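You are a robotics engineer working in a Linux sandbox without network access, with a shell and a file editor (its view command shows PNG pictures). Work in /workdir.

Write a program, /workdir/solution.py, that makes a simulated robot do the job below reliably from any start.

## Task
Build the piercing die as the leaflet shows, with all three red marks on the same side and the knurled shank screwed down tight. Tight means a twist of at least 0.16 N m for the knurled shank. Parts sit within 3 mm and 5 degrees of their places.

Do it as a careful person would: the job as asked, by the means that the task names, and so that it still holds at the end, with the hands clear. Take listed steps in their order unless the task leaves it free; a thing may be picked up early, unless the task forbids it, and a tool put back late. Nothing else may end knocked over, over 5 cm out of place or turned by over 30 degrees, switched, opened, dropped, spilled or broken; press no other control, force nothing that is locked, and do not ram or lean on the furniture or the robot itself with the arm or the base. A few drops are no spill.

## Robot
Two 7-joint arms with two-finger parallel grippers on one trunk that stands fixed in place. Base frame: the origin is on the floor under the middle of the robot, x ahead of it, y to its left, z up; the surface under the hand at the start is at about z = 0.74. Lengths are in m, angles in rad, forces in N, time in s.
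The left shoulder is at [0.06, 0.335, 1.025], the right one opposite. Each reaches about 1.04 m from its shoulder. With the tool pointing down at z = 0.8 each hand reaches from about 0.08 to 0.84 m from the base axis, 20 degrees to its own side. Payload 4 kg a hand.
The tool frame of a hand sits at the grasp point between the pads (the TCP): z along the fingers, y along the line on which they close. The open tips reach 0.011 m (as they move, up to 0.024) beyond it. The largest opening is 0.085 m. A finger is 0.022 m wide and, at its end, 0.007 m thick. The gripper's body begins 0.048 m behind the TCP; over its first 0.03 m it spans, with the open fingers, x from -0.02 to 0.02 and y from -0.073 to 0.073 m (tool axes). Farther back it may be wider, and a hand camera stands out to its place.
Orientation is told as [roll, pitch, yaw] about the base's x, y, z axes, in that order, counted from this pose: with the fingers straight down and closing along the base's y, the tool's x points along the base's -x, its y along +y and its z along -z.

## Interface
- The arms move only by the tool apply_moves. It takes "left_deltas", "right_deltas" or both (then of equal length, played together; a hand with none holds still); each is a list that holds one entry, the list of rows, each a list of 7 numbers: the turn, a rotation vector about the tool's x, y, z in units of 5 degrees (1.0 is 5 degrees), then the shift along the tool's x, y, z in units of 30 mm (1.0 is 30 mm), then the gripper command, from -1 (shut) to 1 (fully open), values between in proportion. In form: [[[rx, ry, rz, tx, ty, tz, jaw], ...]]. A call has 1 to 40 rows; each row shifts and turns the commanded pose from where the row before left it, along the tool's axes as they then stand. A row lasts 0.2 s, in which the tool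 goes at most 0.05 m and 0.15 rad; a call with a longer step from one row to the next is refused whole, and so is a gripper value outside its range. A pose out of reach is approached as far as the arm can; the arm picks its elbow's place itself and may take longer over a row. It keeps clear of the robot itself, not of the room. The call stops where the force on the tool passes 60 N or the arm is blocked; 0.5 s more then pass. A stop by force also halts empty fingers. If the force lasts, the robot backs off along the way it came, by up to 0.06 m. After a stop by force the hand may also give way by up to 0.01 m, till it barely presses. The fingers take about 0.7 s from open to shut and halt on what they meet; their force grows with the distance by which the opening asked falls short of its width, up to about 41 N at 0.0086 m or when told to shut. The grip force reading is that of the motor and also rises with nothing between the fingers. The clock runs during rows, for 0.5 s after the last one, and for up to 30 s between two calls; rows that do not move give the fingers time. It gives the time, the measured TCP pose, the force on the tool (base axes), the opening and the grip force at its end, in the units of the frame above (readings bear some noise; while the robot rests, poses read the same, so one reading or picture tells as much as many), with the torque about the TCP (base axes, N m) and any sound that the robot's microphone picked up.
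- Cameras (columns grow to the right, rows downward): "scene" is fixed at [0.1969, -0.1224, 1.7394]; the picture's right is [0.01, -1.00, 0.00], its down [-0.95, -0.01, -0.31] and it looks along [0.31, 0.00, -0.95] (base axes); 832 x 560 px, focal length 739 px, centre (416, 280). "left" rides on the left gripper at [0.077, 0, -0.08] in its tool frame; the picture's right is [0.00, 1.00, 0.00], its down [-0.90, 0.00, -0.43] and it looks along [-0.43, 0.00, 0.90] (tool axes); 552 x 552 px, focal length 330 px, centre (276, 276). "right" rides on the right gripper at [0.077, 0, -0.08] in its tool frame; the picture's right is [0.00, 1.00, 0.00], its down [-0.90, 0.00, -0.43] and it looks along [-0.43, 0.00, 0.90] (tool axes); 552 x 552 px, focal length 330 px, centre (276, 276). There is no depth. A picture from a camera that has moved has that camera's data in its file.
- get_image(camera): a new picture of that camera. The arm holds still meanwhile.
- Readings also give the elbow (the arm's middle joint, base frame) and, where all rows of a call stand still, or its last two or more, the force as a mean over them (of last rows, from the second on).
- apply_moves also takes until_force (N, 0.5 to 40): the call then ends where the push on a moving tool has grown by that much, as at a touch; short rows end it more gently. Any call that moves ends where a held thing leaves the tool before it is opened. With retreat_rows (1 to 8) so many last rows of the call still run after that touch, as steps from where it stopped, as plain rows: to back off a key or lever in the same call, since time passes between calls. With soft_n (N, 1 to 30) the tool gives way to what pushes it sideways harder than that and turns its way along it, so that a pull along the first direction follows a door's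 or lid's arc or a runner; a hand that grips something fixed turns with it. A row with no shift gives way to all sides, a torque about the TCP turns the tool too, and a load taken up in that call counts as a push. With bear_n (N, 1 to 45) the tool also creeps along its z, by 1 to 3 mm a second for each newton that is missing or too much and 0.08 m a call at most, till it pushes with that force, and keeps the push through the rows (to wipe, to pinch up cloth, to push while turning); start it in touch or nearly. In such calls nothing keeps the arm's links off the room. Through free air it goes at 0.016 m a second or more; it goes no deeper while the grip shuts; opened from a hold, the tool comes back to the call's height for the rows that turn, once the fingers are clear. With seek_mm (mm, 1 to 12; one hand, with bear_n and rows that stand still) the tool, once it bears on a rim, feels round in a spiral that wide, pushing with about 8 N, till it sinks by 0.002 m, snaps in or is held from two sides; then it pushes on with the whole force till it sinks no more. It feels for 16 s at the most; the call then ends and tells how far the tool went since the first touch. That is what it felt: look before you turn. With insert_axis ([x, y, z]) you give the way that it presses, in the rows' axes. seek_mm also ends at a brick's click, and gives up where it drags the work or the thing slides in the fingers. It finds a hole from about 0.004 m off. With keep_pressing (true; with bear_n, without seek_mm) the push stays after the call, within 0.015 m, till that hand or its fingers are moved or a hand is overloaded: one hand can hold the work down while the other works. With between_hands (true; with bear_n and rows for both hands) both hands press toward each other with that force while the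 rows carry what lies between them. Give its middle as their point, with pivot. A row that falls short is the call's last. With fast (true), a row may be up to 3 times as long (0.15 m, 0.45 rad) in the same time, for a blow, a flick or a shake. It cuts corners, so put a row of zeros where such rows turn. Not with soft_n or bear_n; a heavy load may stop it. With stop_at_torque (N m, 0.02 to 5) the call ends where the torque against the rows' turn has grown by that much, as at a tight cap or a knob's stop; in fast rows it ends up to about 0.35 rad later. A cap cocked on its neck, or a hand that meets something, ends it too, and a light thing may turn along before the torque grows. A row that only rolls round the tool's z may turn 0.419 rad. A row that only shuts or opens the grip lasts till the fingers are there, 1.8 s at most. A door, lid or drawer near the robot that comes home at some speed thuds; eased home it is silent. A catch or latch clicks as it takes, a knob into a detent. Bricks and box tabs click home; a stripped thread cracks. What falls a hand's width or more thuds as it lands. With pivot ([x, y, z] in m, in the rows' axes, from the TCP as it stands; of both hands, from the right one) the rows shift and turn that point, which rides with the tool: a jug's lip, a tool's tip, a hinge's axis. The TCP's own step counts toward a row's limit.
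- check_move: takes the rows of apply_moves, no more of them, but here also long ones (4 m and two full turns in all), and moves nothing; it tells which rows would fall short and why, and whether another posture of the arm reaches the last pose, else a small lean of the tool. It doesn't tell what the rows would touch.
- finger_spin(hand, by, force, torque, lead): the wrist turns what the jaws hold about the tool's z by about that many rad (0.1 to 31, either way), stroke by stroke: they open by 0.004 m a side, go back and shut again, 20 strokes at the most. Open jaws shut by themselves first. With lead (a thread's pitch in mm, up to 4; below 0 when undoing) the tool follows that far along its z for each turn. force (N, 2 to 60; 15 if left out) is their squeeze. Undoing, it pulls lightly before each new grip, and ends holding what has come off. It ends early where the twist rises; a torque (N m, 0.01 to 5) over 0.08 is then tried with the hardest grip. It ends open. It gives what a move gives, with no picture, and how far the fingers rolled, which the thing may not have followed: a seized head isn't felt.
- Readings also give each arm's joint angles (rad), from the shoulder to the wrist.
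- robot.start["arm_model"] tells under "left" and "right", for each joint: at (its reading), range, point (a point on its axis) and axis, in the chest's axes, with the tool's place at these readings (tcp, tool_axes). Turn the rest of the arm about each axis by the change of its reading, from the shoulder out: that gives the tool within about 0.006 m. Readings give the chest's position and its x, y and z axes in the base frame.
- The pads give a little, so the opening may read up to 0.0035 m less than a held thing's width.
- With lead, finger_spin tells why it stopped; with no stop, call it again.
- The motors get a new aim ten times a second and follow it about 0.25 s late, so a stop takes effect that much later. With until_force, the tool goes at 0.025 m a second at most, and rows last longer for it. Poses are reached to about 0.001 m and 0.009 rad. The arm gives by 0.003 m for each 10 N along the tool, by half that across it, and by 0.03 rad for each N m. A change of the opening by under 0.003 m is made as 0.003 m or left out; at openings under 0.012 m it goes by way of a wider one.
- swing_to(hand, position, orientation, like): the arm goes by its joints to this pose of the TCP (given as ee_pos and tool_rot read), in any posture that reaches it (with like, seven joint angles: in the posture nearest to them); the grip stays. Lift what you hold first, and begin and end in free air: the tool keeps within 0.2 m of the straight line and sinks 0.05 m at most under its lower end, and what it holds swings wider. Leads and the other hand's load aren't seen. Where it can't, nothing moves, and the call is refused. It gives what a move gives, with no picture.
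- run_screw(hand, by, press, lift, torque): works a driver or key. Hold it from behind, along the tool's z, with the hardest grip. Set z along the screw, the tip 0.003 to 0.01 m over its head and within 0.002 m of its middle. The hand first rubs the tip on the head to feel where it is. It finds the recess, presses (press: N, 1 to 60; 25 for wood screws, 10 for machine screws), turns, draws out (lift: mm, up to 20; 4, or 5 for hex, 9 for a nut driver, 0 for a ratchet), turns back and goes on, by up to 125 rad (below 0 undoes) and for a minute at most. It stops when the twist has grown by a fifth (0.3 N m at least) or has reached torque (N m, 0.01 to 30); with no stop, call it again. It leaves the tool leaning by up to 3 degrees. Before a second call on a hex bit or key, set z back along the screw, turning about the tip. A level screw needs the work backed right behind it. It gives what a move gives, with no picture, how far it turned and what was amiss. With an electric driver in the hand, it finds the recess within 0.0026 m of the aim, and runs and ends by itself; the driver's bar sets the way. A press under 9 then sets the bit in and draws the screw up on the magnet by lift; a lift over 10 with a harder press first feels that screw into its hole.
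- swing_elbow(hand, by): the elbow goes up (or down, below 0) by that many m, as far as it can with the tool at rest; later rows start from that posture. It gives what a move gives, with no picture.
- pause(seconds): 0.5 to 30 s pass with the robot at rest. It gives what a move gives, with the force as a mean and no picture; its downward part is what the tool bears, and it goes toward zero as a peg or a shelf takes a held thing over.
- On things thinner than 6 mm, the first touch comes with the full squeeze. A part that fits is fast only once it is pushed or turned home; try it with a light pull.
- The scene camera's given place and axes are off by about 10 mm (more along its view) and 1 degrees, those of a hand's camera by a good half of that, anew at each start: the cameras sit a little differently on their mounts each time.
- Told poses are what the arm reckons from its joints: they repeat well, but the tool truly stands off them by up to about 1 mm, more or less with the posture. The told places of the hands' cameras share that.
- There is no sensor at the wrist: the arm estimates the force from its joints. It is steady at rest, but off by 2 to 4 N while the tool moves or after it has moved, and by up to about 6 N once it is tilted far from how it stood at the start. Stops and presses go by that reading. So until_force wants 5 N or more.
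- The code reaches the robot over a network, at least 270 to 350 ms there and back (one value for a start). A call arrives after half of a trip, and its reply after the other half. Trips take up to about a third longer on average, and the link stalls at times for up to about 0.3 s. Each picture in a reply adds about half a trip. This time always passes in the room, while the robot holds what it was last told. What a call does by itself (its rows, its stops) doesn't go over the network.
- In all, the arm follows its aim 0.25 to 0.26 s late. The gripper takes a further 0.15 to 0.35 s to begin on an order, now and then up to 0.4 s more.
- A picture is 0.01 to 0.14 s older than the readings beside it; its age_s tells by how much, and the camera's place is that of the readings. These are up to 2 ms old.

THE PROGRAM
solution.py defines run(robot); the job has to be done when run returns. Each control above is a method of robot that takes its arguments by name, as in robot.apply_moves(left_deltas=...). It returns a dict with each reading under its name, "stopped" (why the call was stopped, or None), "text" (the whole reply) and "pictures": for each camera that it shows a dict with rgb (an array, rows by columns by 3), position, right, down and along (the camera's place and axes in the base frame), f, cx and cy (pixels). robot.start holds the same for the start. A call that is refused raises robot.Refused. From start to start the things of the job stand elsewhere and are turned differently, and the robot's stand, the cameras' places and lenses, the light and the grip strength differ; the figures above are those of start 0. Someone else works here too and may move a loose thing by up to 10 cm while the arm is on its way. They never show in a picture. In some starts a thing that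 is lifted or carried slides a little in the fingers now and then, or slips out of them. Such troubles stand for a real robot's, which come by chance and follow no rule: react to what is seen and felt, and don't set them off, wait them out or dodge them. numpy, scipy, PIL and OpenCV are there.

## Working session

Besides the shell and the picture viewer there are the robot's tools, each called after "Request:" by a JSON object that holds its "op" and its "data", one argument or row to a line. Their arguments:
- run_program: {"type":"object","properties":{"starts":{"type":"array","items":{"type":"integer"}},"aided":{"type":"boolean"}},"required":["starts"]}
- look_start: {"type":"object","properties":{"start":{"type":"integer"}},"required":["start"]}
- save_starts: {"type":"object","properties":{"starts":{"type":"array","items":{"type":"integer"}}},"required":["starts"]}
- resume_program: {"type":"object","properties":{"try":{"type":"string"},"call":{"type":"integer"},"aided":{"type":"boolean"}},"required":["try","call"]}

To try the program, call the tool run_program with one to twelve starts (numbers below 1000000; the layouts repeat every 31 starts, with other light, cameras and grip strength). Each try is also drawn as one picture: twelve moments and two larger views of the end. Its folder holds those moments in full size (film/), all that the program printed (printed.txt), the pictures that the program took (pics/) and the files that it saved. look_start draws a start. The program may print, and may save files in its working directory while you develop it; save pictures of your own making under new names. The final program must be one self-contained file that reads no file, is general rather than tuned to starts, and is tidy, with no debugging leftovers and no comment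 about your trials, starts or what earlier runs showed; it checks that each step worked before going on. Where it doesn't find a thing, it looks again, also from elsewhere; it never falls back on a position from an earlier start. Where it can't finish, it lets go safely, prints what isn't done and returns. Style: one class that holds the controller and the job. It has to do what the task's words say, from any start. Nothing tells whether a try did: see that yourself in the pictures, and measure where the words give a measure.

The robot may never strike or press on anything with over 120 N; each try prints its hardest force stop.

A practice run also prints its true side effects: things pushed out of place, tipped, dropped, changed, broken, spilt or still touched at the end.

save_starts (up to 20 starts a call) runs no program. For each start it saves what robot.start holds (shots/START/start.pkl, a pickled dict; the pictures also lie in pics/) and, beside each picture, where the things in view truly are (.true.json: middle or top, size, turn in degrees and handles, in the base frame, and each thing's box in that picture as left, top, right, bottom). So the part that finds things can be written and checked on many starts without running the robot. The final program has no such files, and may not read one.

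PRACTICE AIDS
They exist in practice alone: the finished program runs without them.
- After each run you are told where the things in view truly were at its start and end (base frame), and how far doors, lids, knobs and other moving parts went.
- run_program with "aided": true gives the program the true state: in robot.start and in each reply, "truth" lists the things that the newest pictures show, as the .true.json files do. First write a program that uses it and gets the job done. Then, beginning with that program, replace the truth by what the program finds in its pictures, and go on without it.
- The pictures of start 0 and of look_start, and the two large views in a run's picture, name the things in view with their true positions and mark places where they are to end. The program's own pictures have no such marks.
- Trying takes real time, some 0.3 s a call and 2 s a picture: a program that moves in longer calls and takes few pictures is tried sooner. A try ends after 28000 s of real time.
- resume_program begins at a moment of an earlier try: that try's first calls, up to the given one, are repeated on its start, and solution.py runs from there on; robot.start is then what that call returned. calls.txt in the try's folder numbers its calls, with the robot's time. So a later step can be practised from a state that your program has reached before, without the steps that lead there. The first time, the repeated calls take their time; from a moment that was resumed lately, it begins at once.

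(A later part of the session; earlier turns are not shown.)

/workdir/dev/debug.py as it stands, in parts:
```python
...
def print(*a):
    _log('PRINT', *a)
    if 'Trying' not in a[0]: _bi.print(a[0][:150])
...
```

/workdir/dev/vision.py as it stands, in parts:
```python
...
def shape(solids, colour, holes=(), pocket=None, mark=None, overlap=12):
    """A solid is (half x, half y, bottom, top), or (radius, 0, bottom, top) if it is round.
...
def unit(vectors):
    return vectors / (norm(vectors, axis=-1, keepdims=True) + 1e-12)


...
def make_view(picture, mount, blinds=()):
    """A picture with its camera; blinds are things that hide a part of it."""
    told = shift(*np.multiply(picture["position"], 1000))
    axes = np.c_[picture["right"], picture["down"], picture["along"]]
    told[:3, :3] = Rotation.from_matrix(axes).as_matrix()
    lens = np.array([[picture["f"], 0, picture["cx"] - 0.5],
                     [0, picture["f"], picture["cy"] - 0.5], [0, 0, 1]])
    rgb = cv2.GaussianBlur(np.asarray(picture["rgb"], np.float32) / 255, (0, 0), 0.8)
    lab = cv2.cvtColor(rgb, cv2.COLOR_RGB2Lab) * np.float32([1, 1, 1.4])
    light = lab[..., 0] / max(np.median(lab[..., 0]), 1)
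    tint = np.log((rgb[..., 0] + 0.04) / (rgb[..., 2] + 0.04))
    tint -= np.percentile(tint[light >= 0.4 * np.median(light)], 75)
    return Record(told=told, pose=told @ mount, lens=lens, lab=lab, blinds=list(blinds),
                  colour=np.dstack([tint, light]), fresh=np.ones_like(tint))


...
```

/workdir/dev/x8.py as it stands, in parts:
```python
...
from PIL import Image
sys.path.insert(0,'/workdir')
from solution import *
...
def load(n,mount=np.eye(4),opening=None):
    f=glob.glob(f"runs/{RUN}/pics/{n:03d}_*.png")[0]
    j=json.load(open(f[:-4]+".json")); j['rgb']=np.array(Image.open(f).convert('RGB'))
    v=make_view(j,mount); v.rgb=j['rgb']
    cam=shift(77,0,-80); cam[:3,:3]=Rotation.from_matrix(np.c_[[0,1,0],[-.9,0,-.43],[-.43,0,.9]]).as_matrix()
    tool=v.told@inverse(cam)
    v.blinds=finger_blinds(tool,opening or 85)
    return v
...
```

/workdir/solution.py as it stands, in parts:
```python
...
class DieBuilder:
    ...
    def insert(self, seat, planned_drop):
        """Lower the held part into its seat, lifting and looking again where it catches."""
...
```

Request:
{"op": "run_program", "data": {
  "starts": [131071,262147,393241,524309,655373,786433,917519,20011,40031,60013,80021,999331]
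}}

```text
start 131071: the program ran to its end; ended at 768 s after 289 calls; force stops 0; side effects: none; picture: runs/031_start131071/film.png
truly, at the start (base frame, m): guide pillar middle [0.571, 0.342, 0.806], turned -64.0 degrees; die spring middle [0.628, 0.223, 0.789], turned -64.0 degrees; guide bush middle [0.51, 0.313, 0.774], turned -64.0 degrees; guide pillar middle [0.597, 0.288, 0.806], turned -64.0 degrees; die spring middle [0.567, 0.194, 0.789], turned -64.0 degrees; guide bush middle [0.539, 0.251, 0.774], turned -64.0 degrees; die block middle [0.631, -0.204, 0.774], turned -83.0 degrees; die insert middle [0.694, -0.181, 0.774], turned -83.0 degrees; piercing punch middle [0.742, -0.174, 0.77], turned -83.0 degrees; die insert middle [0.7, -0.228, 0.774], turned -83.0 degrees; piercing punch middle [0.748, -0.222, 0.77], turned -83.0 degrees; die insert middle [0.707, -0.276, 0.774], turned -83.0 degrees; piercing punch middle [0.754, -0.27, 0.77], turned -83.0 degrees; upper die shoe middle [0.801, -0.01, 0.77], turned -101.0 degrees; knurled shank middle [0.55, -0.281, 0.769], turned -85.0 degrees; pillar board middle [0.571, 0.264, 0.75], turned -64.0 degrees
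truly, at the end (base frame, m): guide pillar middle [0.631, -0.066, 0.808], turned -89.0 degrees; die spring middle [0.631, 0.065, 0.797], turned -90.0 degrees; guide bush middle [0.631, -0.066, 0.842], turned -89.0 degrees; guide pillar middle [0.63, 0.066, 0.808], turned -90.0 degrees; die spring middle [0.63, -0.066, 0.797], turned -75.0 degrees; guide bush middle [0.63, 0.066, 0.842], turned -89.0 degrees; die block middle [0.63, 0.0, 0.772], turned -90.0 degrees; die insert middle [0.613, -0.001, 0.772], turned -180.0 degrees; upper die shoe middle [0.63, 0.0, 0.836], turned -89.0 degrees; knurled shank middle [0.63, 0.0, 0.867], turned -63.0 degrees; pillar board middle [0.571, 0.264, 0.75], turned -64.0 degrees; punch board middle [0.687, -0.252, 0.752], turned -83.0 degrees
Trying again: the die block slipped out of the fingers.
Trying again: the die insert slipped out of the fingers.
The die is built and the shank is tight.

start 262147: the program ran to its end; ended at 729 s after 271 calls; force stops 0; side effects: none; picture: runs/031_start262147/film.png
truly, at the start (base frame, m): guide pillar middle [0.712, 0.27, 0.806], turned -75.0 degrees; die spring middle [0.745, 0.142, 0.789], turned -75.0 degrees; guide bush middle [0.646, 0.253, 0.774], turned -75.0 degrees; guide pillar middle [0.727, 0.212, 0.806], turned -75.0 degrees; die spring middle [0.68, 0.125, 0.789], turned -75.0 degrees; guide bush middle [0.664, 0.187, 0.774], turned -75.0 degrees; die block middle [0.497, -0.263, 0.774], turned -104.0 degrees; die insert middle [0.565, -0.265, 0.774], turned -104.0 degrees; piercing punch middle [0.612, -0.277, 0.77], turned -104.0 degrees; die insert middle [0.553, -0.312, 0.774], turned -104.0 degrees; piercing punch middle [0.6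, -0.324, 0.77], turned -104.0 degrees; die insert middle [0.541, -0.358, 0.774], turned -104.0 degrees; piercing punch middle [0.588, -0.37, 0.77], turned -104.0 degrees; upper die shoe middle [0.71, -0.056, 0.77], turned -90.0 degrees; knurled shank middle [0.764, -0.327, 0.769], turned -170.0 degrees; punch board middle [0.532, -0.329, 0.752], turned -104.0 degrees
truly, at the end (base frame, m): guide pillar middle [0.579, -0.116, 0.808], turned -120.0 degrees; die spring middle [0.581, 0.015, 0.797], turned -90.0 degrees; guide bush middle [0.579, -0.116, 0.842], turned -106.0 degrees; guide pillar middle [0.581, 0.016, 0.808], turned -90.0 degrees; die spring middle [0.579, -0.116, 0.797], turned -106.0 degrees; guide bush middle [0.581, 0.016, 0.842], turned -91.0 degrees; die block middle [0.58, -0.05, 0.772], turned -90.0 degrees; piercing punch middle [0.588, -0.065, 0.83], turned -75.0 degrees; die insert middle [0.563, -0.05, 0.772], turned -105.0 degrees; upper die shoe middle [0.58, -0.05, 0.836], turned -91.0 degrees; knurled shank middle [0.58, -0.05, 0.867], turned 174.0 degrees; punch board middle [0.532, -0.329, 0.752], turned -104.0 degrees
Trying again: the guide bush slipped out of the fingers.
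The die is built and the shank is tight.

start 393241: the program ran to its end; ended at 777 s after 272 calls; force stops 0; side effects: none; picture: runs/031_start393241/film.png
truly, at the start (base frame, m): guide pillar middle [0.666, 0.406, 0.806], turned -88.0 degrees; die spring middle [0.672, 0.274, 0.789], turned -88.0 degrees; guide bush middle [0.599, 0.403, 0.774], turned -88.0 degrees; guide pillar middle [0.669, 0.346, 0.806], turned -88.0 degrees; die spring middle [0.604, 0.271, 0.789], turned -88.0 degrees; guide bush middle [0.601, 0.335, 0.774], turned -88.0 degrees; die block middle [0.645, -0.073, 0.774], turned -96.0 degrees; die insert middle [0.712, -0.065, 0.774], turned -96.0 degrees; piercing punch middle [0.76, -0.07, 0.77], turned -96.0 degrees; die insert middle [0.707, -0.113, 0.774], turned -96.0 degrees; piercing punch middle [0.755, -0.118, 0.77], turned -96.0 degrees; die insert middle [0.702, -0.161, 0.774], turned -96.0 degrees; piercing punch middle [0.75, -0.166, 0.77], turned -96.0 degrees; upper die shoe middle [0.838, 0.12, 0.77], turned -98.0 degrees; knurled shank middle [0.857, -0.021, 0.769], turned -104.0 degrees; pillar board middle [0.635, 0.334, 0.75], turned -88.0 degrees
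truly, at the end (base frame, m): guide pillar middle [0.68, 0.034, 0.808], turned -120.0 degrees; die spring middle [0.68, 0.166, 0.797], turned -99.0 degrees; guide bush middle [0.681, 0.034, 0.842], turned -119.0 degrees; guide pillar middle [0.68, 0.166, 0.808], turned -104.0 degrees; die spring middle [0.68, 0.033, 0.797], turned -105.0 degrees; guide bush middle [0.679, 0.166, 0.842], turned -105.0 degrees; die block middle [0.68, 0.1, 0.772], turned -90.0 degrees; upper die shoe middle [0.68, 0.1, 0.836], turned -89.0 degrees; knurled shank middle [0.68, 0.1, 0.867], turned -73.0 degrees; pillar board middle [0.635, 0.334, 0.75], turned -88.0 degrees
Trying again: the fingers missed the die insert.
The die is built and the shank is tight.

start 524309: the program ran to its end; ended at 786 s after 271 calls; force stops 0; side effects: none; picture: runs/031_start524309/film.png
truly, at the start (base frame, m): guide pillar middle [0.666, 0.406, 0.806], turned -88.0 degrees; die spring middle [0.672, 0.274, 0.789], turned -88.0 degrees; guide bush middle [0.598, 0.403, 0.774], turned -88.0 degrees; guide pillar middle [0.669, 0.346, 0.806], turned -88.0 degrees; die spring middle [0.604, 0.271, 0.789], turned -88.0 degrees; guide bush middle [0.601, 0.335, 0.774], turned -88.0 degrees; die block middle [0.645, -0.073, 0.774], turned -96.0 degrees; die insert middle [0.712, -0.065, 0.774], turned -96.0 degrees; piercing punch middle [0.76, -0.07, 0.77], turned -96.0 degrees; die insert middle [0.707, -0.113, 0.774], turned -96.0 degrees; piercing punch middle [0.755, -0.118, 0.77], turned -96.0 degrees; die insert middle [0.702, -0.16, 0.774], turned -96.0 degrees; piercing punch middle [0.75, -0.165, 0.77], turned -96.0 degrees; upper die shoe middle [0.838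, 0.12, 0.77], turned -98.0 degrees; knurled shank middle [0.857, -0.021, 0.769], turned -104.0 degrees; punch board middle [0.689, -0.133, 0.752], turned -96.0 degrees
truly, at the end (base frame, m): guide pillar middle [0.68, 0.034, 0.808], turned -121.0 degrees; die spring middle [0.68, 0.166, 0.797], turned -94.0 degrees; guide bush middle [0.681, 0.034, 0.842], turned -119.0 degrees; guide pillar middle [0.679, 0.166, 0.808], turned -164.0 degrees; die spring middle [0.68, 0.033, 0.797], turned -105.0 degrees; guide bush middle [0.679, 0.166, 0.842], turned -103.0 degrees; die block middle [0.68, 0.1, 0.772], turned -90.0 degrees; upper die shoe middle [0.68, 0.1, 0.836], turned -89.0 degrees; knurled shank middle [0.68, 0.1, 0.867], turned -73.0 degrees; pillar board middle [0.636, 0.335, 0.75], turned -87.0 degrees
Trying again: the guide pillar is not where it was.
The die is built and the shank is tight.

start 655373: the program ran to its end; ended at 686 s after 256 calls; force stops 0; side effects: none; picture: runs/031_start655373/film.png
truly, at the start (base frame, m): guide pillar middle [0.742, 0.189, 0.806], turned -123.0 degrees; die spring middle [0.67, 0.078, 0.789], turned -123.0 degrees; guide bush middle [0.685, 0.226, 0.774], turned -123.0 degrees; guide pillar middle [0.709, 0.139, 0.806], turned -123.0 degrees; die spring middle [0.613, 0.115, 0.789], turned -123.0 degrees; guide bush middle [0.648, 0.169, 0.774], turned -123.0 degrees; die block middle [0.456, -0.304, 0.774], turned -75.0 degrees; die insert middle [0.516, -0.273, 0.774], turned -75.0 degrees; piercing punch middle [0.562, -0.26, 0.77], turned -75.0 degrees; die insert middle [0.528, -0.319, 0.774], turned -75.0 degrees; piercing punch middle [0.574, -0.307, 0.77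], turned -75.0 degrees; die insert middle [0.541, -0.366, 0.774], turned -75.0 degrees; piercing punch middle [0.587, -0.353, 0.77], turned -75.0 degrees; upper die shoe middle [0.721, -0.1, 0.77], turned -93.0 degrees; knurled shank middle [0.765, -0.392, 0.769], turned -11.0 degrees; punch board middle [0.518, -0.345, 0.752], turned -75.0 degrees
truly, at the end (base frame, m): guide pillar middle [0.58, -0.166, 0.808], turned -149.0 degrees; guide bush middle [0.58, -0.166, 0.842], turned -163.0 degrees; guide pillar middle [0.58, -0.034, 0.808], turned -135.0 degrees; guide bush middle [0.58, -0.034, 0.842], turned -135.0 degrees; die block middle [0.58, -0.1, 0.772], turned -90.0 degrees; piercing punch middle [0.589, -0.115, 0.83], turned -70.0 degrees; piercing punch middle [0.563, -0.101, 0.83], turned -68.0 degrees; piercing punch middle [0.588, -0.086, 0.83], turned -19.0 degrees; upper die shoe middle [0.58, -0.1, 0.836], turned -90.0 degrees; knurled shank middle [0.58, -0.1, 0.867], turned 19.0 degrees; punch board middle [0.518, -0.345, 0.752], turned -75.0 degrees
The die is built and the shank is tight.

start 786433: the program ran to its end; ended at 812 s after 282 calls; force stops 0; side effects: none; picture: runs/031_start786433/film.png
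truly, at the start (base frame, m): guide pillar middle [0.76, 0.229, 0.806], turned -116.0 degrees; die spring middle [0.702, 0.111, 0.789], turned -116.0 degrees; guide bush middle [0.699, 0.259, 0.774], turned -116.0 degrees; guide pillar middle [0.734, 0.175, 0.806], turned -116.0 degrees; die spring middle [0.641, 0.141, 0.789], turned -116.0 degrees; guide bush middle [0.669, 0.198, 0.774], turned -116.0 degrees; die block middle [0.672, -0.264, 0.774], turned -92.0 degrees; die insert middle [0.739, -0.251, 0.774], turned -92.0 degrees; piercing punch middle [0.787, -0.253, 0.77], turned -92.0 degrees; die insert middle [0.737, -0.299, 0.774], turned -92.0 degrees; piercing punch middle [0.785, -0.301, 0.77], turned -92.0 degrees; die insert middle [0.735, -0.347, 0.774], turned -92.0 degrees; piercing punch middle [0.783, -0.349, 0.77], turned -92.0 degrees; upper die shoe middle [0.851, -0.028, 0.77], turned -87.0 degrees; knurled shank middle [0.479, -0.251, 0.769], turned 125.0 degrees; punch board middle [0.72, -0.321, 0.752], turned -92.0 degrees
truly, at the end (base frame, m): guide pillar middle [0.679, -0.117, 0.808], turned -134.0 degrees; guide bush middle [0.679, -0.118, 0.842], turned -133.0 degrees; guide pillar middle [0.678, 0.015, 0.808], turned -135.0 degrees; guide bush middle [0.678, 0.015, 0.842], turned -130.0 degrees; die block middle [0.678, -0.051, 0.772], turned -90.0 degrees; piercing punch middle [0.688, -0.066, 0.83], turned -72.0 degrees; piercing punch middle [0.662, -0.052, 0.83], turned -95.0 degrees; upper die shoe middle [0.679, -0.052, 0.836], turned -89.0 degrees; knurled shank middle [0.679, -0.052, 0.867], turned 142.0 degrees; punch board middle [0.72, -0.321, 0.752], turned -92.0 degrees
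Trying again: the fingers missed the die insert.
Trying again: the fingers missed the upper die shoe.
The die is built and the shank is tight.

start 917519: the program ran to its end; ended at 677 s after 252 calls; force stops 0; side effects: none; picture: runs/031_start917519/film.png
truly, at the start (base frame, m): guide pillar middle [0.493, 0.344, 0.806], turned -57.0 degrees; die spring middle [0.564, 0.233, 0.789], turned -57.0 degrees; guide bush middle [0.436, 0.307, 0.774], turned -57.0 degrees; guide pillar middle [0.525, 0.293, 0.806], turned -57.0 degrees; die spring middle [0.507, 0.196, 0.789], turned -57.0 degrees; guide bush middle [0.473, 0.25, 0.774], turned -57.0 degrees; die block middle [0.571, -0.191, 0.774], turned -86.0 degrees; die insert middle [0.635, -0.172, 0.774], turned -86.0 degrees; piercing punch middle [0.683, -0.169, 0.77], turned -86.0 degrees; die insert middle [0.639, -0.22, 0.774], turned -86.0 degrees; piercing punch middle [0.686, -0.216, 0.77], turned -86.0 degrees; die insert middle [0.642, -0.268, 0.774], turned -86.0 degrees; piercing punch middle [0.69, -0.264, 0.77], turned -86.0 degrees; upper die shoe middle [0.721, 0.02, 0.77], turned -81.0 degrees; knurled shank middle [0.443, -0.209, 0.769], turned -99.0 degrees; punch board middle [0.624, -0.243, 0.752], turned -86.0 degrees
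truly, at the end (base frame, m): guide pillar middle [0.581, -0.066, 0.808], turned -104.0 degrees; die spring middle [0.58, 0.066, 0.797], turned -75.0 degrees; guide bush middle [0.582, -0.067, 0.842], turned -104.0 degrees; guide pillar middle [0.58, 0.066, 0.808], turned -77.0 degrees; die spring middle [0.581, -0.067, 0.797], turned -89.0 degrees; guide bush middle [0.579, 0.066, 0.842], turned -76.0 degrees; die block middle [0.58, 0.0, 0.772], turned -90.0 degrees; die insert middle [0.563, -0.001, 0.772], turned -89.0 degrees; upper die shoe middle [0.581, -0.001, 0.836], turned -89.0 degrees; knurled shank middle [0.581, -0.001, 0.867], turned -82.0 degrees; pillar board middle [0.502, 0.266, 0.75], turned -57.0 degrees; punch board middle [0.624, -0.243, 0.752], turned -86.0 degrees
The die is built and the shank is tight.

start 20011: the program ran to its end; ended at 670 s after 254 calls; force stops 0; side effects: none; picture: runs/031_start20011/film.png
truly, at the start (base frame, m): guide pillar middle [0.586, 0.386, 0.806], turned -71.0 degrees; die spring middle [0.629, 0.261, 0.789], turned -71.0 degrees; guide bush middle [0.521, 0.364, 0.774], turned -71.0 degrees; guide pillar middle [0.605, 0.329, 0.806], turned -71.0 degrees; die spring middle [0.565, 0.239, 0.789], turned -71.0 degrees; guide bush middle [0.544, 0.299, 0.774], turned -71.0 degrees; die block middle [0.542, -0.144, 0.774], turned -83.0 degrees; die insert middle [0.605, -0.121, 0.774], turned -83.0 degrees; piercing punch middle [0.653, -0.115, 0.77], turned -83.0 degrees; die insert middle [0.611, -0.169, 0.774], turned -83.0 degrees; piercing punch middle [0.659, -0.163, 0.77], turned -83.0 degrees; die insert middle [0.617, -0.216, 0.774], turned -83.0 degrees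; piercing punch middle [0.665, -0.21, 0.77], turned -83.0 degrees; upper die shoe middle [0.66, 0.08, 0.77], turned -95.0 degrees; knurled shank middle [0.407, -0.082, 0.769], turned -45.0 degrees; pillar board middle [0.577, 0.309, 0.75], turned -71.0 degrees
truly, at the end (base frame, m): guide pillar middle [0.53, -0.016, 0.808], turned -105.0 degrees; die spring middle [0.53, 0.116, 0.797], turned -96.0 degrees; guide bush middle [0.53, -0.016, 0.842], turned -106.0 degrees; guide pillar middle [0.53, 0.116, 0.808], turned -106.0 degrees; die spring middle [0.529, -0.016, 0.797], turned -90.0 degrees; guide bush middle [0.53, 0.116, 0.842], turned -90.0 degrees; die block middle [0.53, 0.05, 0.772], turned -90.0 degrees; die insert middle [0.538, 0.035, 0.772], turned -75.0 degrees; die insert middle [0.513, 0.05, 0.772], turned -106.0 degrees; piercing punch middle [0.539, 0.065, 0.83], turned -44.0 degrees; piercing punch middle [0.513, 0.05, 0.83], turned -92.0 degrees; upper die shoe middle [0.53, 0.05, 0.836], turned -90.0 degrees; knurled shank middle [0.53, 0.05, 0.867], turned -64.0 degrees; pillar board middle [0.577, 0.309, 0.75], turned -71.0 degrees; punch board middle [0.598, -0.192, 0.752], turned -83.0 degrees
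The die is built and the shank is tight.

start 40031: the program ran to its end; ended at 697 s after 254 calls; force stops 0; side effects: none; picture: runs/031_start40031/film.png
truly, at the start (base frame, m): guide pillar middle [0.65, 0.279, 0.806], turned -126.0 degrees; die spring middle [0.572, 0.172, 0.789], turned -126.0 degrees; guide bush middle [0.595, 0.319, 0.774], turned -126.0 degrees; guide pillar middle [0.615, 0.23, 0.806], turned -126.0 degrees; die spring middle [0.517, 0.212, 0.789], turned -126.0 degrees; guide bush middle [0.555, 0.264, 0.774], turned -126.0 degrees; die block middle [0.543, -0.2, 0.774], turned -121.0 degrees; die insert middle [0.607, -0.221, 0.774], turned -121.0 degrees; piercing punch middle [0.648, -0.246, 0.77], turned -121.0 degrees; die insert middle [0.582, -0.262, 0.774], turned -121.0 degrees; piercing punch middle [0.624, -0.287, 0.77], turned -121.0 degrees; die insert middle [0.558, -0.303, 0.774], turned -121.0 degrees; piercing punch middle [0.599, -0.328, 0.77], turned -121.0 degrees; upper die shoe middle [0.717, 0.002, 0.77], turned -89.0 degrees; knurled shank middle [0.76, -0.297, 0.769], turned -176.0 degrees; lower die shoe middle [0.58, 0.0, 0.754], turned -90.0 degrees
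truly, at the end (base frame, m): guide pillar middle [0.579, -0.066, 0.808], turned -165.0 degrees; die spring middle [0.581, 0.066, 0.797], turned -135.0 degrees; guide bush middle [0.579, -0.066, 0.842], turned -165.0 degrees; guide pillar middle [0.58, 0.066, 0.808], turned -151.0 degrees; die spring middle [0.579, -0.066, 0.797], turned -152.0 degrees; guide bush middle [0.581, 0.066, 0.842], turned -152.0 degrees; die block middle [0.58, 0.0, 0.772], turned -90.0 degrees; die insert middle [0.563, 0.0, 0.772], turned -135.0 degrees; piercing punch middle [0.563, 0.0, 0.83], turned -124.0 degrees; upper die shoe middle [0.58, 0.0, 0.836], turned -91.0 degrees; knurled shank middle [0.58, 0.0, 0.867], turned 174.0 degrees; punch board middle [0.557, -0.273, 0.752], turned -121.0 degrees; pillar board middle [0.581, 0.242, 0.75], turned -126.0 degrees
The die is built and the shank is tight.

start 60013: the program ran to its end; ended at 700 s after 260 calls; force stops 0; side effects: none; picture: runs/031_start60013/film.png
truly, at the start (base frame, m): guide pillar middle [0.569, 0.394, 0.806], turned -91.0 degrees; die spring middle [0.566, 0.262, 0.789], turned -91.0 degrees; guide bush middle [0.501, 0.395, 0.774], turned -91.0 degrees; guide pillar middle [0.568, 0.334, 0.806], turned -91.0 degrees; die spring middle [0.498, 0.263, 0.789], turned -91.0 degrees; guide bush middle [0.499, 0.327, 0.774], turned -91.0 degrees; die block middle [0.59, -0.067, 0.774], turned -91.0 degrees; die insert middle [0.656, -0.054, 0.774], turned -91.0 degrees; piercing punch middle [0.704, -0.055, 0.77], turned -91.0 degrees; die insert middle [0.655, -0.102, 0.774], turned -91.0 degrees; piercing punch middle [0.703, -0.103, 0.77], turned -91.0 degrees; die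 insert middle [0.655, -0.15, 0.774], turned -91.0 degrees; piercing punch middle [0.703, -0.151, 0.77], turned -91.0 degrees; upper die shoe middle [0.755, 0.219, 0.77], turned -82.0 degrees; knurled shank middle [0.65, -0.288, 0.769], turned 24.0 degrees; punch board middle [0.639, -0.123, 0.752], turned -91.0 degrees
truly, at the end (base frame, m): guide pillar middle [0.631, 0.034, 0.808], turned -120.0 degrees; die spring middle [0.63, 0.166, 0.797], turned -89.0 degrees; guide bush middle [0.631, 0.034, 0.842], turned -135.0 degrees; guide pillar middle [0.63, 0.166, 0.808], turned -104.0 degrees; die spring middle [0.63, 0.034, 0.797], turned -105.0 degrees; guide bush middle [0.629, 0.166, 0.842], turned -103.0 degrees; die block middle [0.63, 0.1, 0.772], turned -90.0 degrees; upper die shoe middle [0.63, 0.1, 0.836], turned -89.0 degrees; knurled shank middle [0.63, 0.1, 0.867], turned 55.0 degrees; pillar board middle [0.533, 0.324, 0.75], turned -91.0 degrees
The die is built and the shank is tight.

start 80021: the program ran to its end; ended at 714 s after 267 calls; force stops 0; side effects: none; picture: runs/031_start80021/film.png
truly, at the start (base frame, m): guide pillar middle [0.65, 0.279, 0.806], turned -126.0 degrees; die spring middle [0.572, 0.172, 0.789], turned -126.0 degrees; guide bush middle [0.595, 0.319, 0.774], turned -126.0 degrees; guide pillar middle [0.615, 0.23, 0.806], turned -126.0 degrees; die spring middle [0.517, 0.212, 0.789], turned -126.0 degrees; guide bush middle [0.555, 0.264, 0.774], turned -126.0 degrees; die block middle [0.543, -0.2, 0.774], turned -121.0 degrees; die insert middle [0.607, -0.221, 0.774], turned -121.0 degrees; piercing punch middle [0.648, -0.246, 0.77], turned -121.0 degrees; die insert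 middle [0.582, -0.262, 0.774], turned -121.0 degrees; piercing punch middle [0.624, -0.287, 0.77], turned -121.0 degrees; die insert middle [0.558, -0.303, 0.774], turned -121.0 degrees; piercing punch middle [0.599, -0.328, 0.77], turned -121.0 degrees; upper die shoe middle [0.717, 0.002, 0.77], turned -89.0 degrees; knurled shank middle [0.76, -0.297, 0.769], turned -176.0 degrees; punch board middle [0.557, -0.273, 0.752], turned -121.0 degrees
truly, at the end (base frame, m): guide pillar middle [0.58, -0.066, 0.808], turned -165.0 degrees; die spring middle [0.58, 0.067, 0.797], turned -135.0 degrees; guide bush middle [0.58, -0.066, 0.842], turned -165.0 degrees; guide pillar middle [0.58, 0.066, 0.808], turned -150.0 degrees; die spring middle [0.58, -0.066, 0.797], turned -150.0 degrees; guide bush middle [0.579, 0.066, 0.842], turned -150.0 degrees; die block middle [0.58, 0.0, 0.772], turned -90.0 degrees; die insert middle [0.563, 0.0, 0.772], turned -136.0 degrees; die insert middle [0.588, 0.014, 0.772], turned -60.0 degrees; upper die shoe middle [0.58, 0.0, 0.836], turned -89.0 degrees; knurled shank middle [0.58, 0.0, 0.867], turned 177.0 degrees; punch board middle [0.557, -0.273, 0.752], turned -121.0 degrees; pillar board middle [0.581, 0.242, 0.75], turned -126.0 degrees
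Trying again: the die insert is not where it was.
The die is built and the shank is tight.

start 999331: the program ran to its end; ended at 701 s after 255 calls; force stops 0; side effects: none; picture: runs/031_start999331/film.png
truly, at the start (base frame, m): guide pillar middle [0.519, 0.324, 0.806], turned -69.0 degrees; die spring middle [0.565, 0.201, 0.789], turned -69.0 degrees; guide bush middle [0.455, 0.3, 0.774], turned -69.0 degrees; guide pillar middle [0.54, 0.268, 0.806], turned -69.0 degrees; die spring middle [0.502, 0.177, 0.789], turned -69.0 degrees; guide bush middle [0.479, 0.236, 0.774], turned -69.0 degrees; die block middle [0.506, -0.17, 0.774], turned -96.0 degrees; die insert middle [0.573, -0.162, 0.774], turned -96.0 degrees; piercing punch middle [0.621, -0.167, 0.77], turned -96.0 degrees; die insert middle [0.568, -0.21, 0.774], turned -96.0 degrees; piercing punch middle [0.616, -0.214, 0.77], turned -96.0 degrees; die insert middle [0.564, -0.257, 0.774], turned -96.0 degrees; piercing punch middle [0.611, -0.262, 0.77], turned -96.0 degrees; upper die shoe middle [0.745, -0.068, 0.77], turned -98.0 degrees; knurled shank middle [0.74, -0.242, 0.769], turned 80.0 degrees; pillar board middle [0.512, 0.247, 0.75], turned -69.0 degrees
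truly, at the end (base frame, m): guide pillar middle [0.63, -0.066, 0.808], turned -90.0 degrees; guide bush middle [0.63, -0.066, 0.842], turned -90.0 degrees; guide pillar middle [0.63, 0.066, 0.808], turned -90.0 degrees; die spring middle [0.629, -0.066, 0.797], turned -90.0 degrees; guide bush middle [0.63, 0.066, 0.842], turned -90.0 degrees; die block middle [0.63, 0.0, 0.772], turned -90.0 degrees; piercing punch middle [0.638, -0.015, 0.83], turned -74.0 degrees; piercing punch middle [0.613, -0.001, 0.83], turned -102.0 degrees; piercing punch middle [0.638, 0.014, 0.83], turned -42.0 degrees; upper die shoe middle [0.63, -0.001, 0.836], turned -90.0 degrees; knurled shank middle [0.63, -0.001, 0.867], turned 56.0 degrees; pillar board middle [0.512, 0.247, 0.75], turned -69.0 degrees; punch board middle [0.55, -0.23, 0.752], turned -96.0 degrees
The die is built and the shank is tight.
```

```bash
cd /workdir; sed -n '/^SHAPES/,/^def first/p' dev/vision.py | head -70; cat > dev/x10.py <<'EOF'
import sys, json, glob, numpy as np
from PIL import Image
sys.path.insert(0,'/workdir')
from solution import *
C={131071:(630,0),262147:(580,-50),393241:(680,100),524309:(680,100),655373:(580,-100),786433:(678,-51),917519:(580,0),20011:(530,50),40031:(580,0),60013:(630,100),80021:(580,0),999331:(630,0)}
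def crop(f,c,z,r,size=250):
    j=json.load(open(f[:-4]+".json")); rgb=np.array(Image.open(f).convert('RGB'))
    P=np.array(j['position'])*1000; A=np.c_[j['right'],j['down'],j['along']]
    pts=np.array([[c[0]+r,c[1]+r,z],[c[0]+r,c[1]-r,z],[c[0]-r,c[1]-r,z],[c[0]-r,c[1]+r,z]])
    q=(pts-P)@A
    if q[:,2].min()<20: return None
    px=q[:,:2]/q[:,2:]*j['f']+[j['cx'],j['cy']]
    if px.min()<0 or px.max()>rgb.shape[1]: return None
    H=cv2.getPerspectiveTransform(np.float32(px),np.float32([[0,0],[size,0],[size,size],[0,size]]))
    return cv2.warpPerspective(rgb,H,(size,size),flags=cv2.INTER_CUBIC),unit(P-pts.mean(0))[2],norm(P-pts.mean(0))
cells=[]
for s,c in C.items():
    fs=[f for f in sorted(glob.glob(f"runs/031_start{s}/pics/*.png")) if 'scene' not in f]
    sh=[]; bl=[]
    for f in fs:
        if r:=crop(f,c,846,36):
            m=r[0][60:190,60:190].astype(float); sat=(m.max(2)-m.min(2))/(m.max(2)+1)
            if np.mean((m.mean(2)>120)&(sat<.2))>.5: sh.append((f,r[0]))
        if r:=crop(f,c,782,36):
            m=r[0][70:180,70:180].astype(float); ring=r[0].astype(float).mean(2)
            if np.mean(m.mean(2)<115)>.5 and r[1]>.8 and np.median(np.r_[ring[:12].ravel(),ring[-12:].ravel()])>100 and fs.index(f)<len(fs)-26: bl.append((f,r[0]))
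    row=[]
    for f,im in (bl[-1],sh[-1]):
        im=im[...,::-1].copy(); cv2.putText(im,f"{s} {f.split('/')[-1][:5]}",(3,14),0,.45,(0,0,255),1); row.append(im)
    cells.append(np.hstack(row))
cv2.imwrite('/tmp/m4.png',np.vstack([np.hstack(cells[i:i+3]) for i in range(0,12,3)]))
EOF
python dev/x10.py; ls runs/031_start20011/film; python -c "
from PIL import Image;print(Image.open('/workdir/runs/031_start20011/film.png').size)"
```

```text
SHAPES = {
    "lower die shoe": shape([(51.2, 91.2, 0, 28)], STEEL,
                            [(x, y, 26.7, 10.25) for x, y in PILLAR_PLACES],
                            pocket=(28, 27), mark=(-45, 28)),
    "upper die shoe": shape([(26.9, 87.7, 0, 19.6)], STEEL,
                            [(x, y, z, 12.6) for x, y in PILLAR_PLACES for z in (1.1, 18.5)]
                            + [(x, y, z, 4.5) for x, y in PUNCH_PLACES for z in (0.1, 19.5)]
                            + [(0, 0, z, 5.1) for z in (0.1, 19.5)],
                            mark=(-27, 10), overlap=20),
    "die block": shape([(26.8, 26.8, 0, 19.8)], BLACK,
                       [(x, y, z, 7.4) for x, y in PUNCH_PLACES for z in (0.1, 19.7)],
                       mark=(-27, 12)),
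    "die insert": shape([(6.6, 0, 0.3, 20)], STEEL, [(0, 0, 20, 3.1), (0, 0, 0.3, 3.1)]),
    "guide pillar": shape([(9.9, 0, 1, 123)], STEEL, overlap=28),
    "die spring": shape([(16.8, 0, 0.3, 58)], BLUE, [(0, 0, 58, 10.5), (0, 0, 0.3, 10.5)],
                        overlap=20),
    "guide bush": shape([(12.3, 0, 0.6, 18), (17.5, 0, 18, 28)], BRASS,
                        [(0, 0, 28, 10.3), (0, 0, 0.6, 10.5)], overlap=13),
    "piercing punch": shape([(3, 0, 0, 14), (4.2, 0, 14, 42), (6.25, 0, 42, 52)], BRASS, overlap=14),
    "knurled shank": shape([(4, 0, 0, 18.5), (24.7, 0, 18.5, 26), (13.7, 0, 26, 57.6)], BLACK,
                           overlap=22),
    "pillar board": shape([(64.8, 99.8, 0, 19.7)], WOOD, [(34, y, 19.7, 10.7) for y in (10, 70)]),
    "punch board": shape([(89.7, 104.8, 0, 23.7)], WOOD, [(-50, -62, 23.7, 5.3)]),
    "shoe rest": shape([(32.8, 69.9, 0, 8.2)], WOOD, overlap=6),
    "rest rail": shape([(32.8, 5.1, 0, 11.7)], WOOD),
    "leaflet": shape([(149, 210, 0, 12)], PAPER),
}

# How the kit is laid out: kind and foot in the frame of the board.
KITS = {
    "pillar board": [("guide pillar", (34, y, 4)) for y in (10, 70)]
    + [("die spring", (x, -62, 20)) for x in (34, -34)]
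    + [("guide bush", (-34, y, 20)) for y in (2, 70)],
    "punch board": [("die block", (-50, 55, 24))]
    + [("die insert", (16, y, 24)) for y in (70, 22, -26)]
    + [("piercing punch", (64, y, 4)) for y in (70, 22, -26)],
    "shoe rest": [("rest rail", (0, y, 8)) for y in (-40, 40)],
}
REST_HEIGHT, LEAFLET_SLOPE = 20, np.pi / 3


def step_of(on, places, foot, depth, drops):
    """Where a part's foot belongs on its carrier, how far it is guided on its way down,
    and how much of that it may slide by itself."""
    return Record(on=on, places=places, foot=foot, depth=depth, drops=drops)


# The leaflet's steps in their order.
STEPS = {
    "die block": step_of("lower die shoe", [(0, 0)], 22, 6, [0]),
    "die insert": step_of("die block", PUNCH_PLACES, 0, 20, [13, 16]),
    "guide pillar": step_of("lower die shoe", PILLAR_PLACES, 6, 22, [0]),
    "die spring": step_of("guide pillar", [(0, 0)], 22, 102, [0, 25]),
    "upper die shoe": step_of("lower die shoe", [(0, 0)], 86, 44, [0]),
    "guide bush": step_of("guide pillar", [(0, 0)], 82, 42, [5, 14, 24]),
    "piercing punch": step_of("upper die shoe", PUNCH_PLACES, -22, 42, [6, 20]),
    "knurled shank": step_of("upper die shoe", [(0, 0)], 18, 2, [0]),
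}
THREAD_PITCH, THREAD_LENGTH, TORQUE = 1.5, 6, 0.24

SIDES = {"left": 1, "right": -1}
SHOULDER, UPPER_ARM, FOREARM, WRIST_TO_TOOL = (60, 335, 1025), 421, 314, 309.5
CAMERA = (77, 0, -80)
LOOKOUT = (420, -40, 1100, 0, -0.8, np.pi)
OPEN, HOVER = 85.0, 45.0
ATTEMPTS = 16
POKES = [(0, 0), (0, 0), (1.5, 0), (-1.5, 0), (0, 1.5), (0, -1.5)]
CALIBRATION_VIEWS = [(-1.5, 170, (0, 0)), (-0.5, 110, (0, 25)), (0.4, 170, (40, -50)),
                     (1.6, 110, (10, 0))]

00_0s.png
01_51s.png
02_76s.png
03_106s.png
04_145s.png
05_182s.png
06_214s.png
07_267s.png
08_333s.png
09_418s.png
10_495s.png
11_670s.png
(1280, 1000)
```

View /tmp/m4.png

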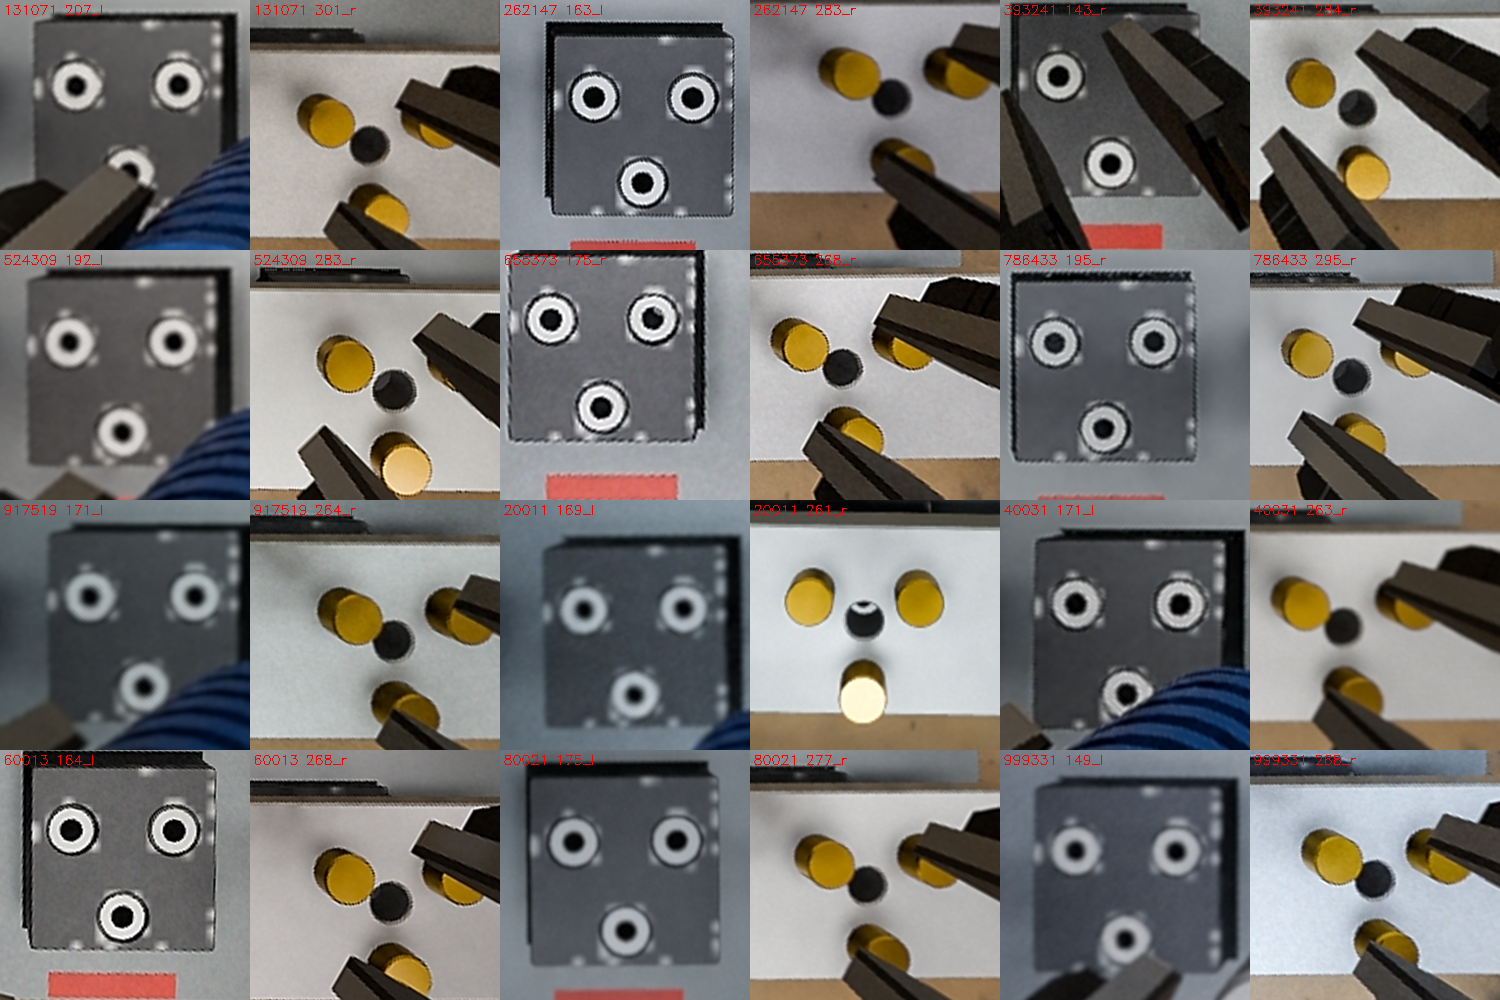

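```bash
cd /workdir; cat > dev/x11.py <<'EOF'
exec(open('dev/x10.py').read().split("cells=[]")[0])
def strip(s,lo,hi,z,n):
    out=[]
    for f in sorted(glob.glob(f"runs/031_start{s}/pics/*.png")):
        k=int(f.split('/')[-1][:3])
        if lo<=k<=hi and 'scene' not in f and (r:=crop(f,C[s],z,40)):
            im=r[0][...,::-1].copy(); cv2.putText(im,f"{s} {k}",(3,14),0,.45,(0,0,255),1); out.append(im)
    out=out[-n:]
    return np.hstack(out+[np.zeros((250,250,3),np.uint8)]*(n-len(out)))
cv2.imwrite('/tmp/m5.png',np.vstack([strip(393241,100,195,782,7),strip(393241,250,298,846,7),strip(524309,250,297,846,7)]))
ims=[]
for s in C:
    im=cv2.imread(f"runs/031_start{s}/film.png"); 
    im=cv2.resize(im[520:],(800,300),interpolation=cv2.INTER_AREA); cv2.putText(im,str(s),(3,290),0,.6,(0,0,255),2); ims.append(im)
cv2.imwrite('/tmp/m6.png',np.vstack([np.hstack(ims[i:i+2]) for i in range(0,12,2)]))
EOF
python dev/x11.py
```

```text
(no output)
```

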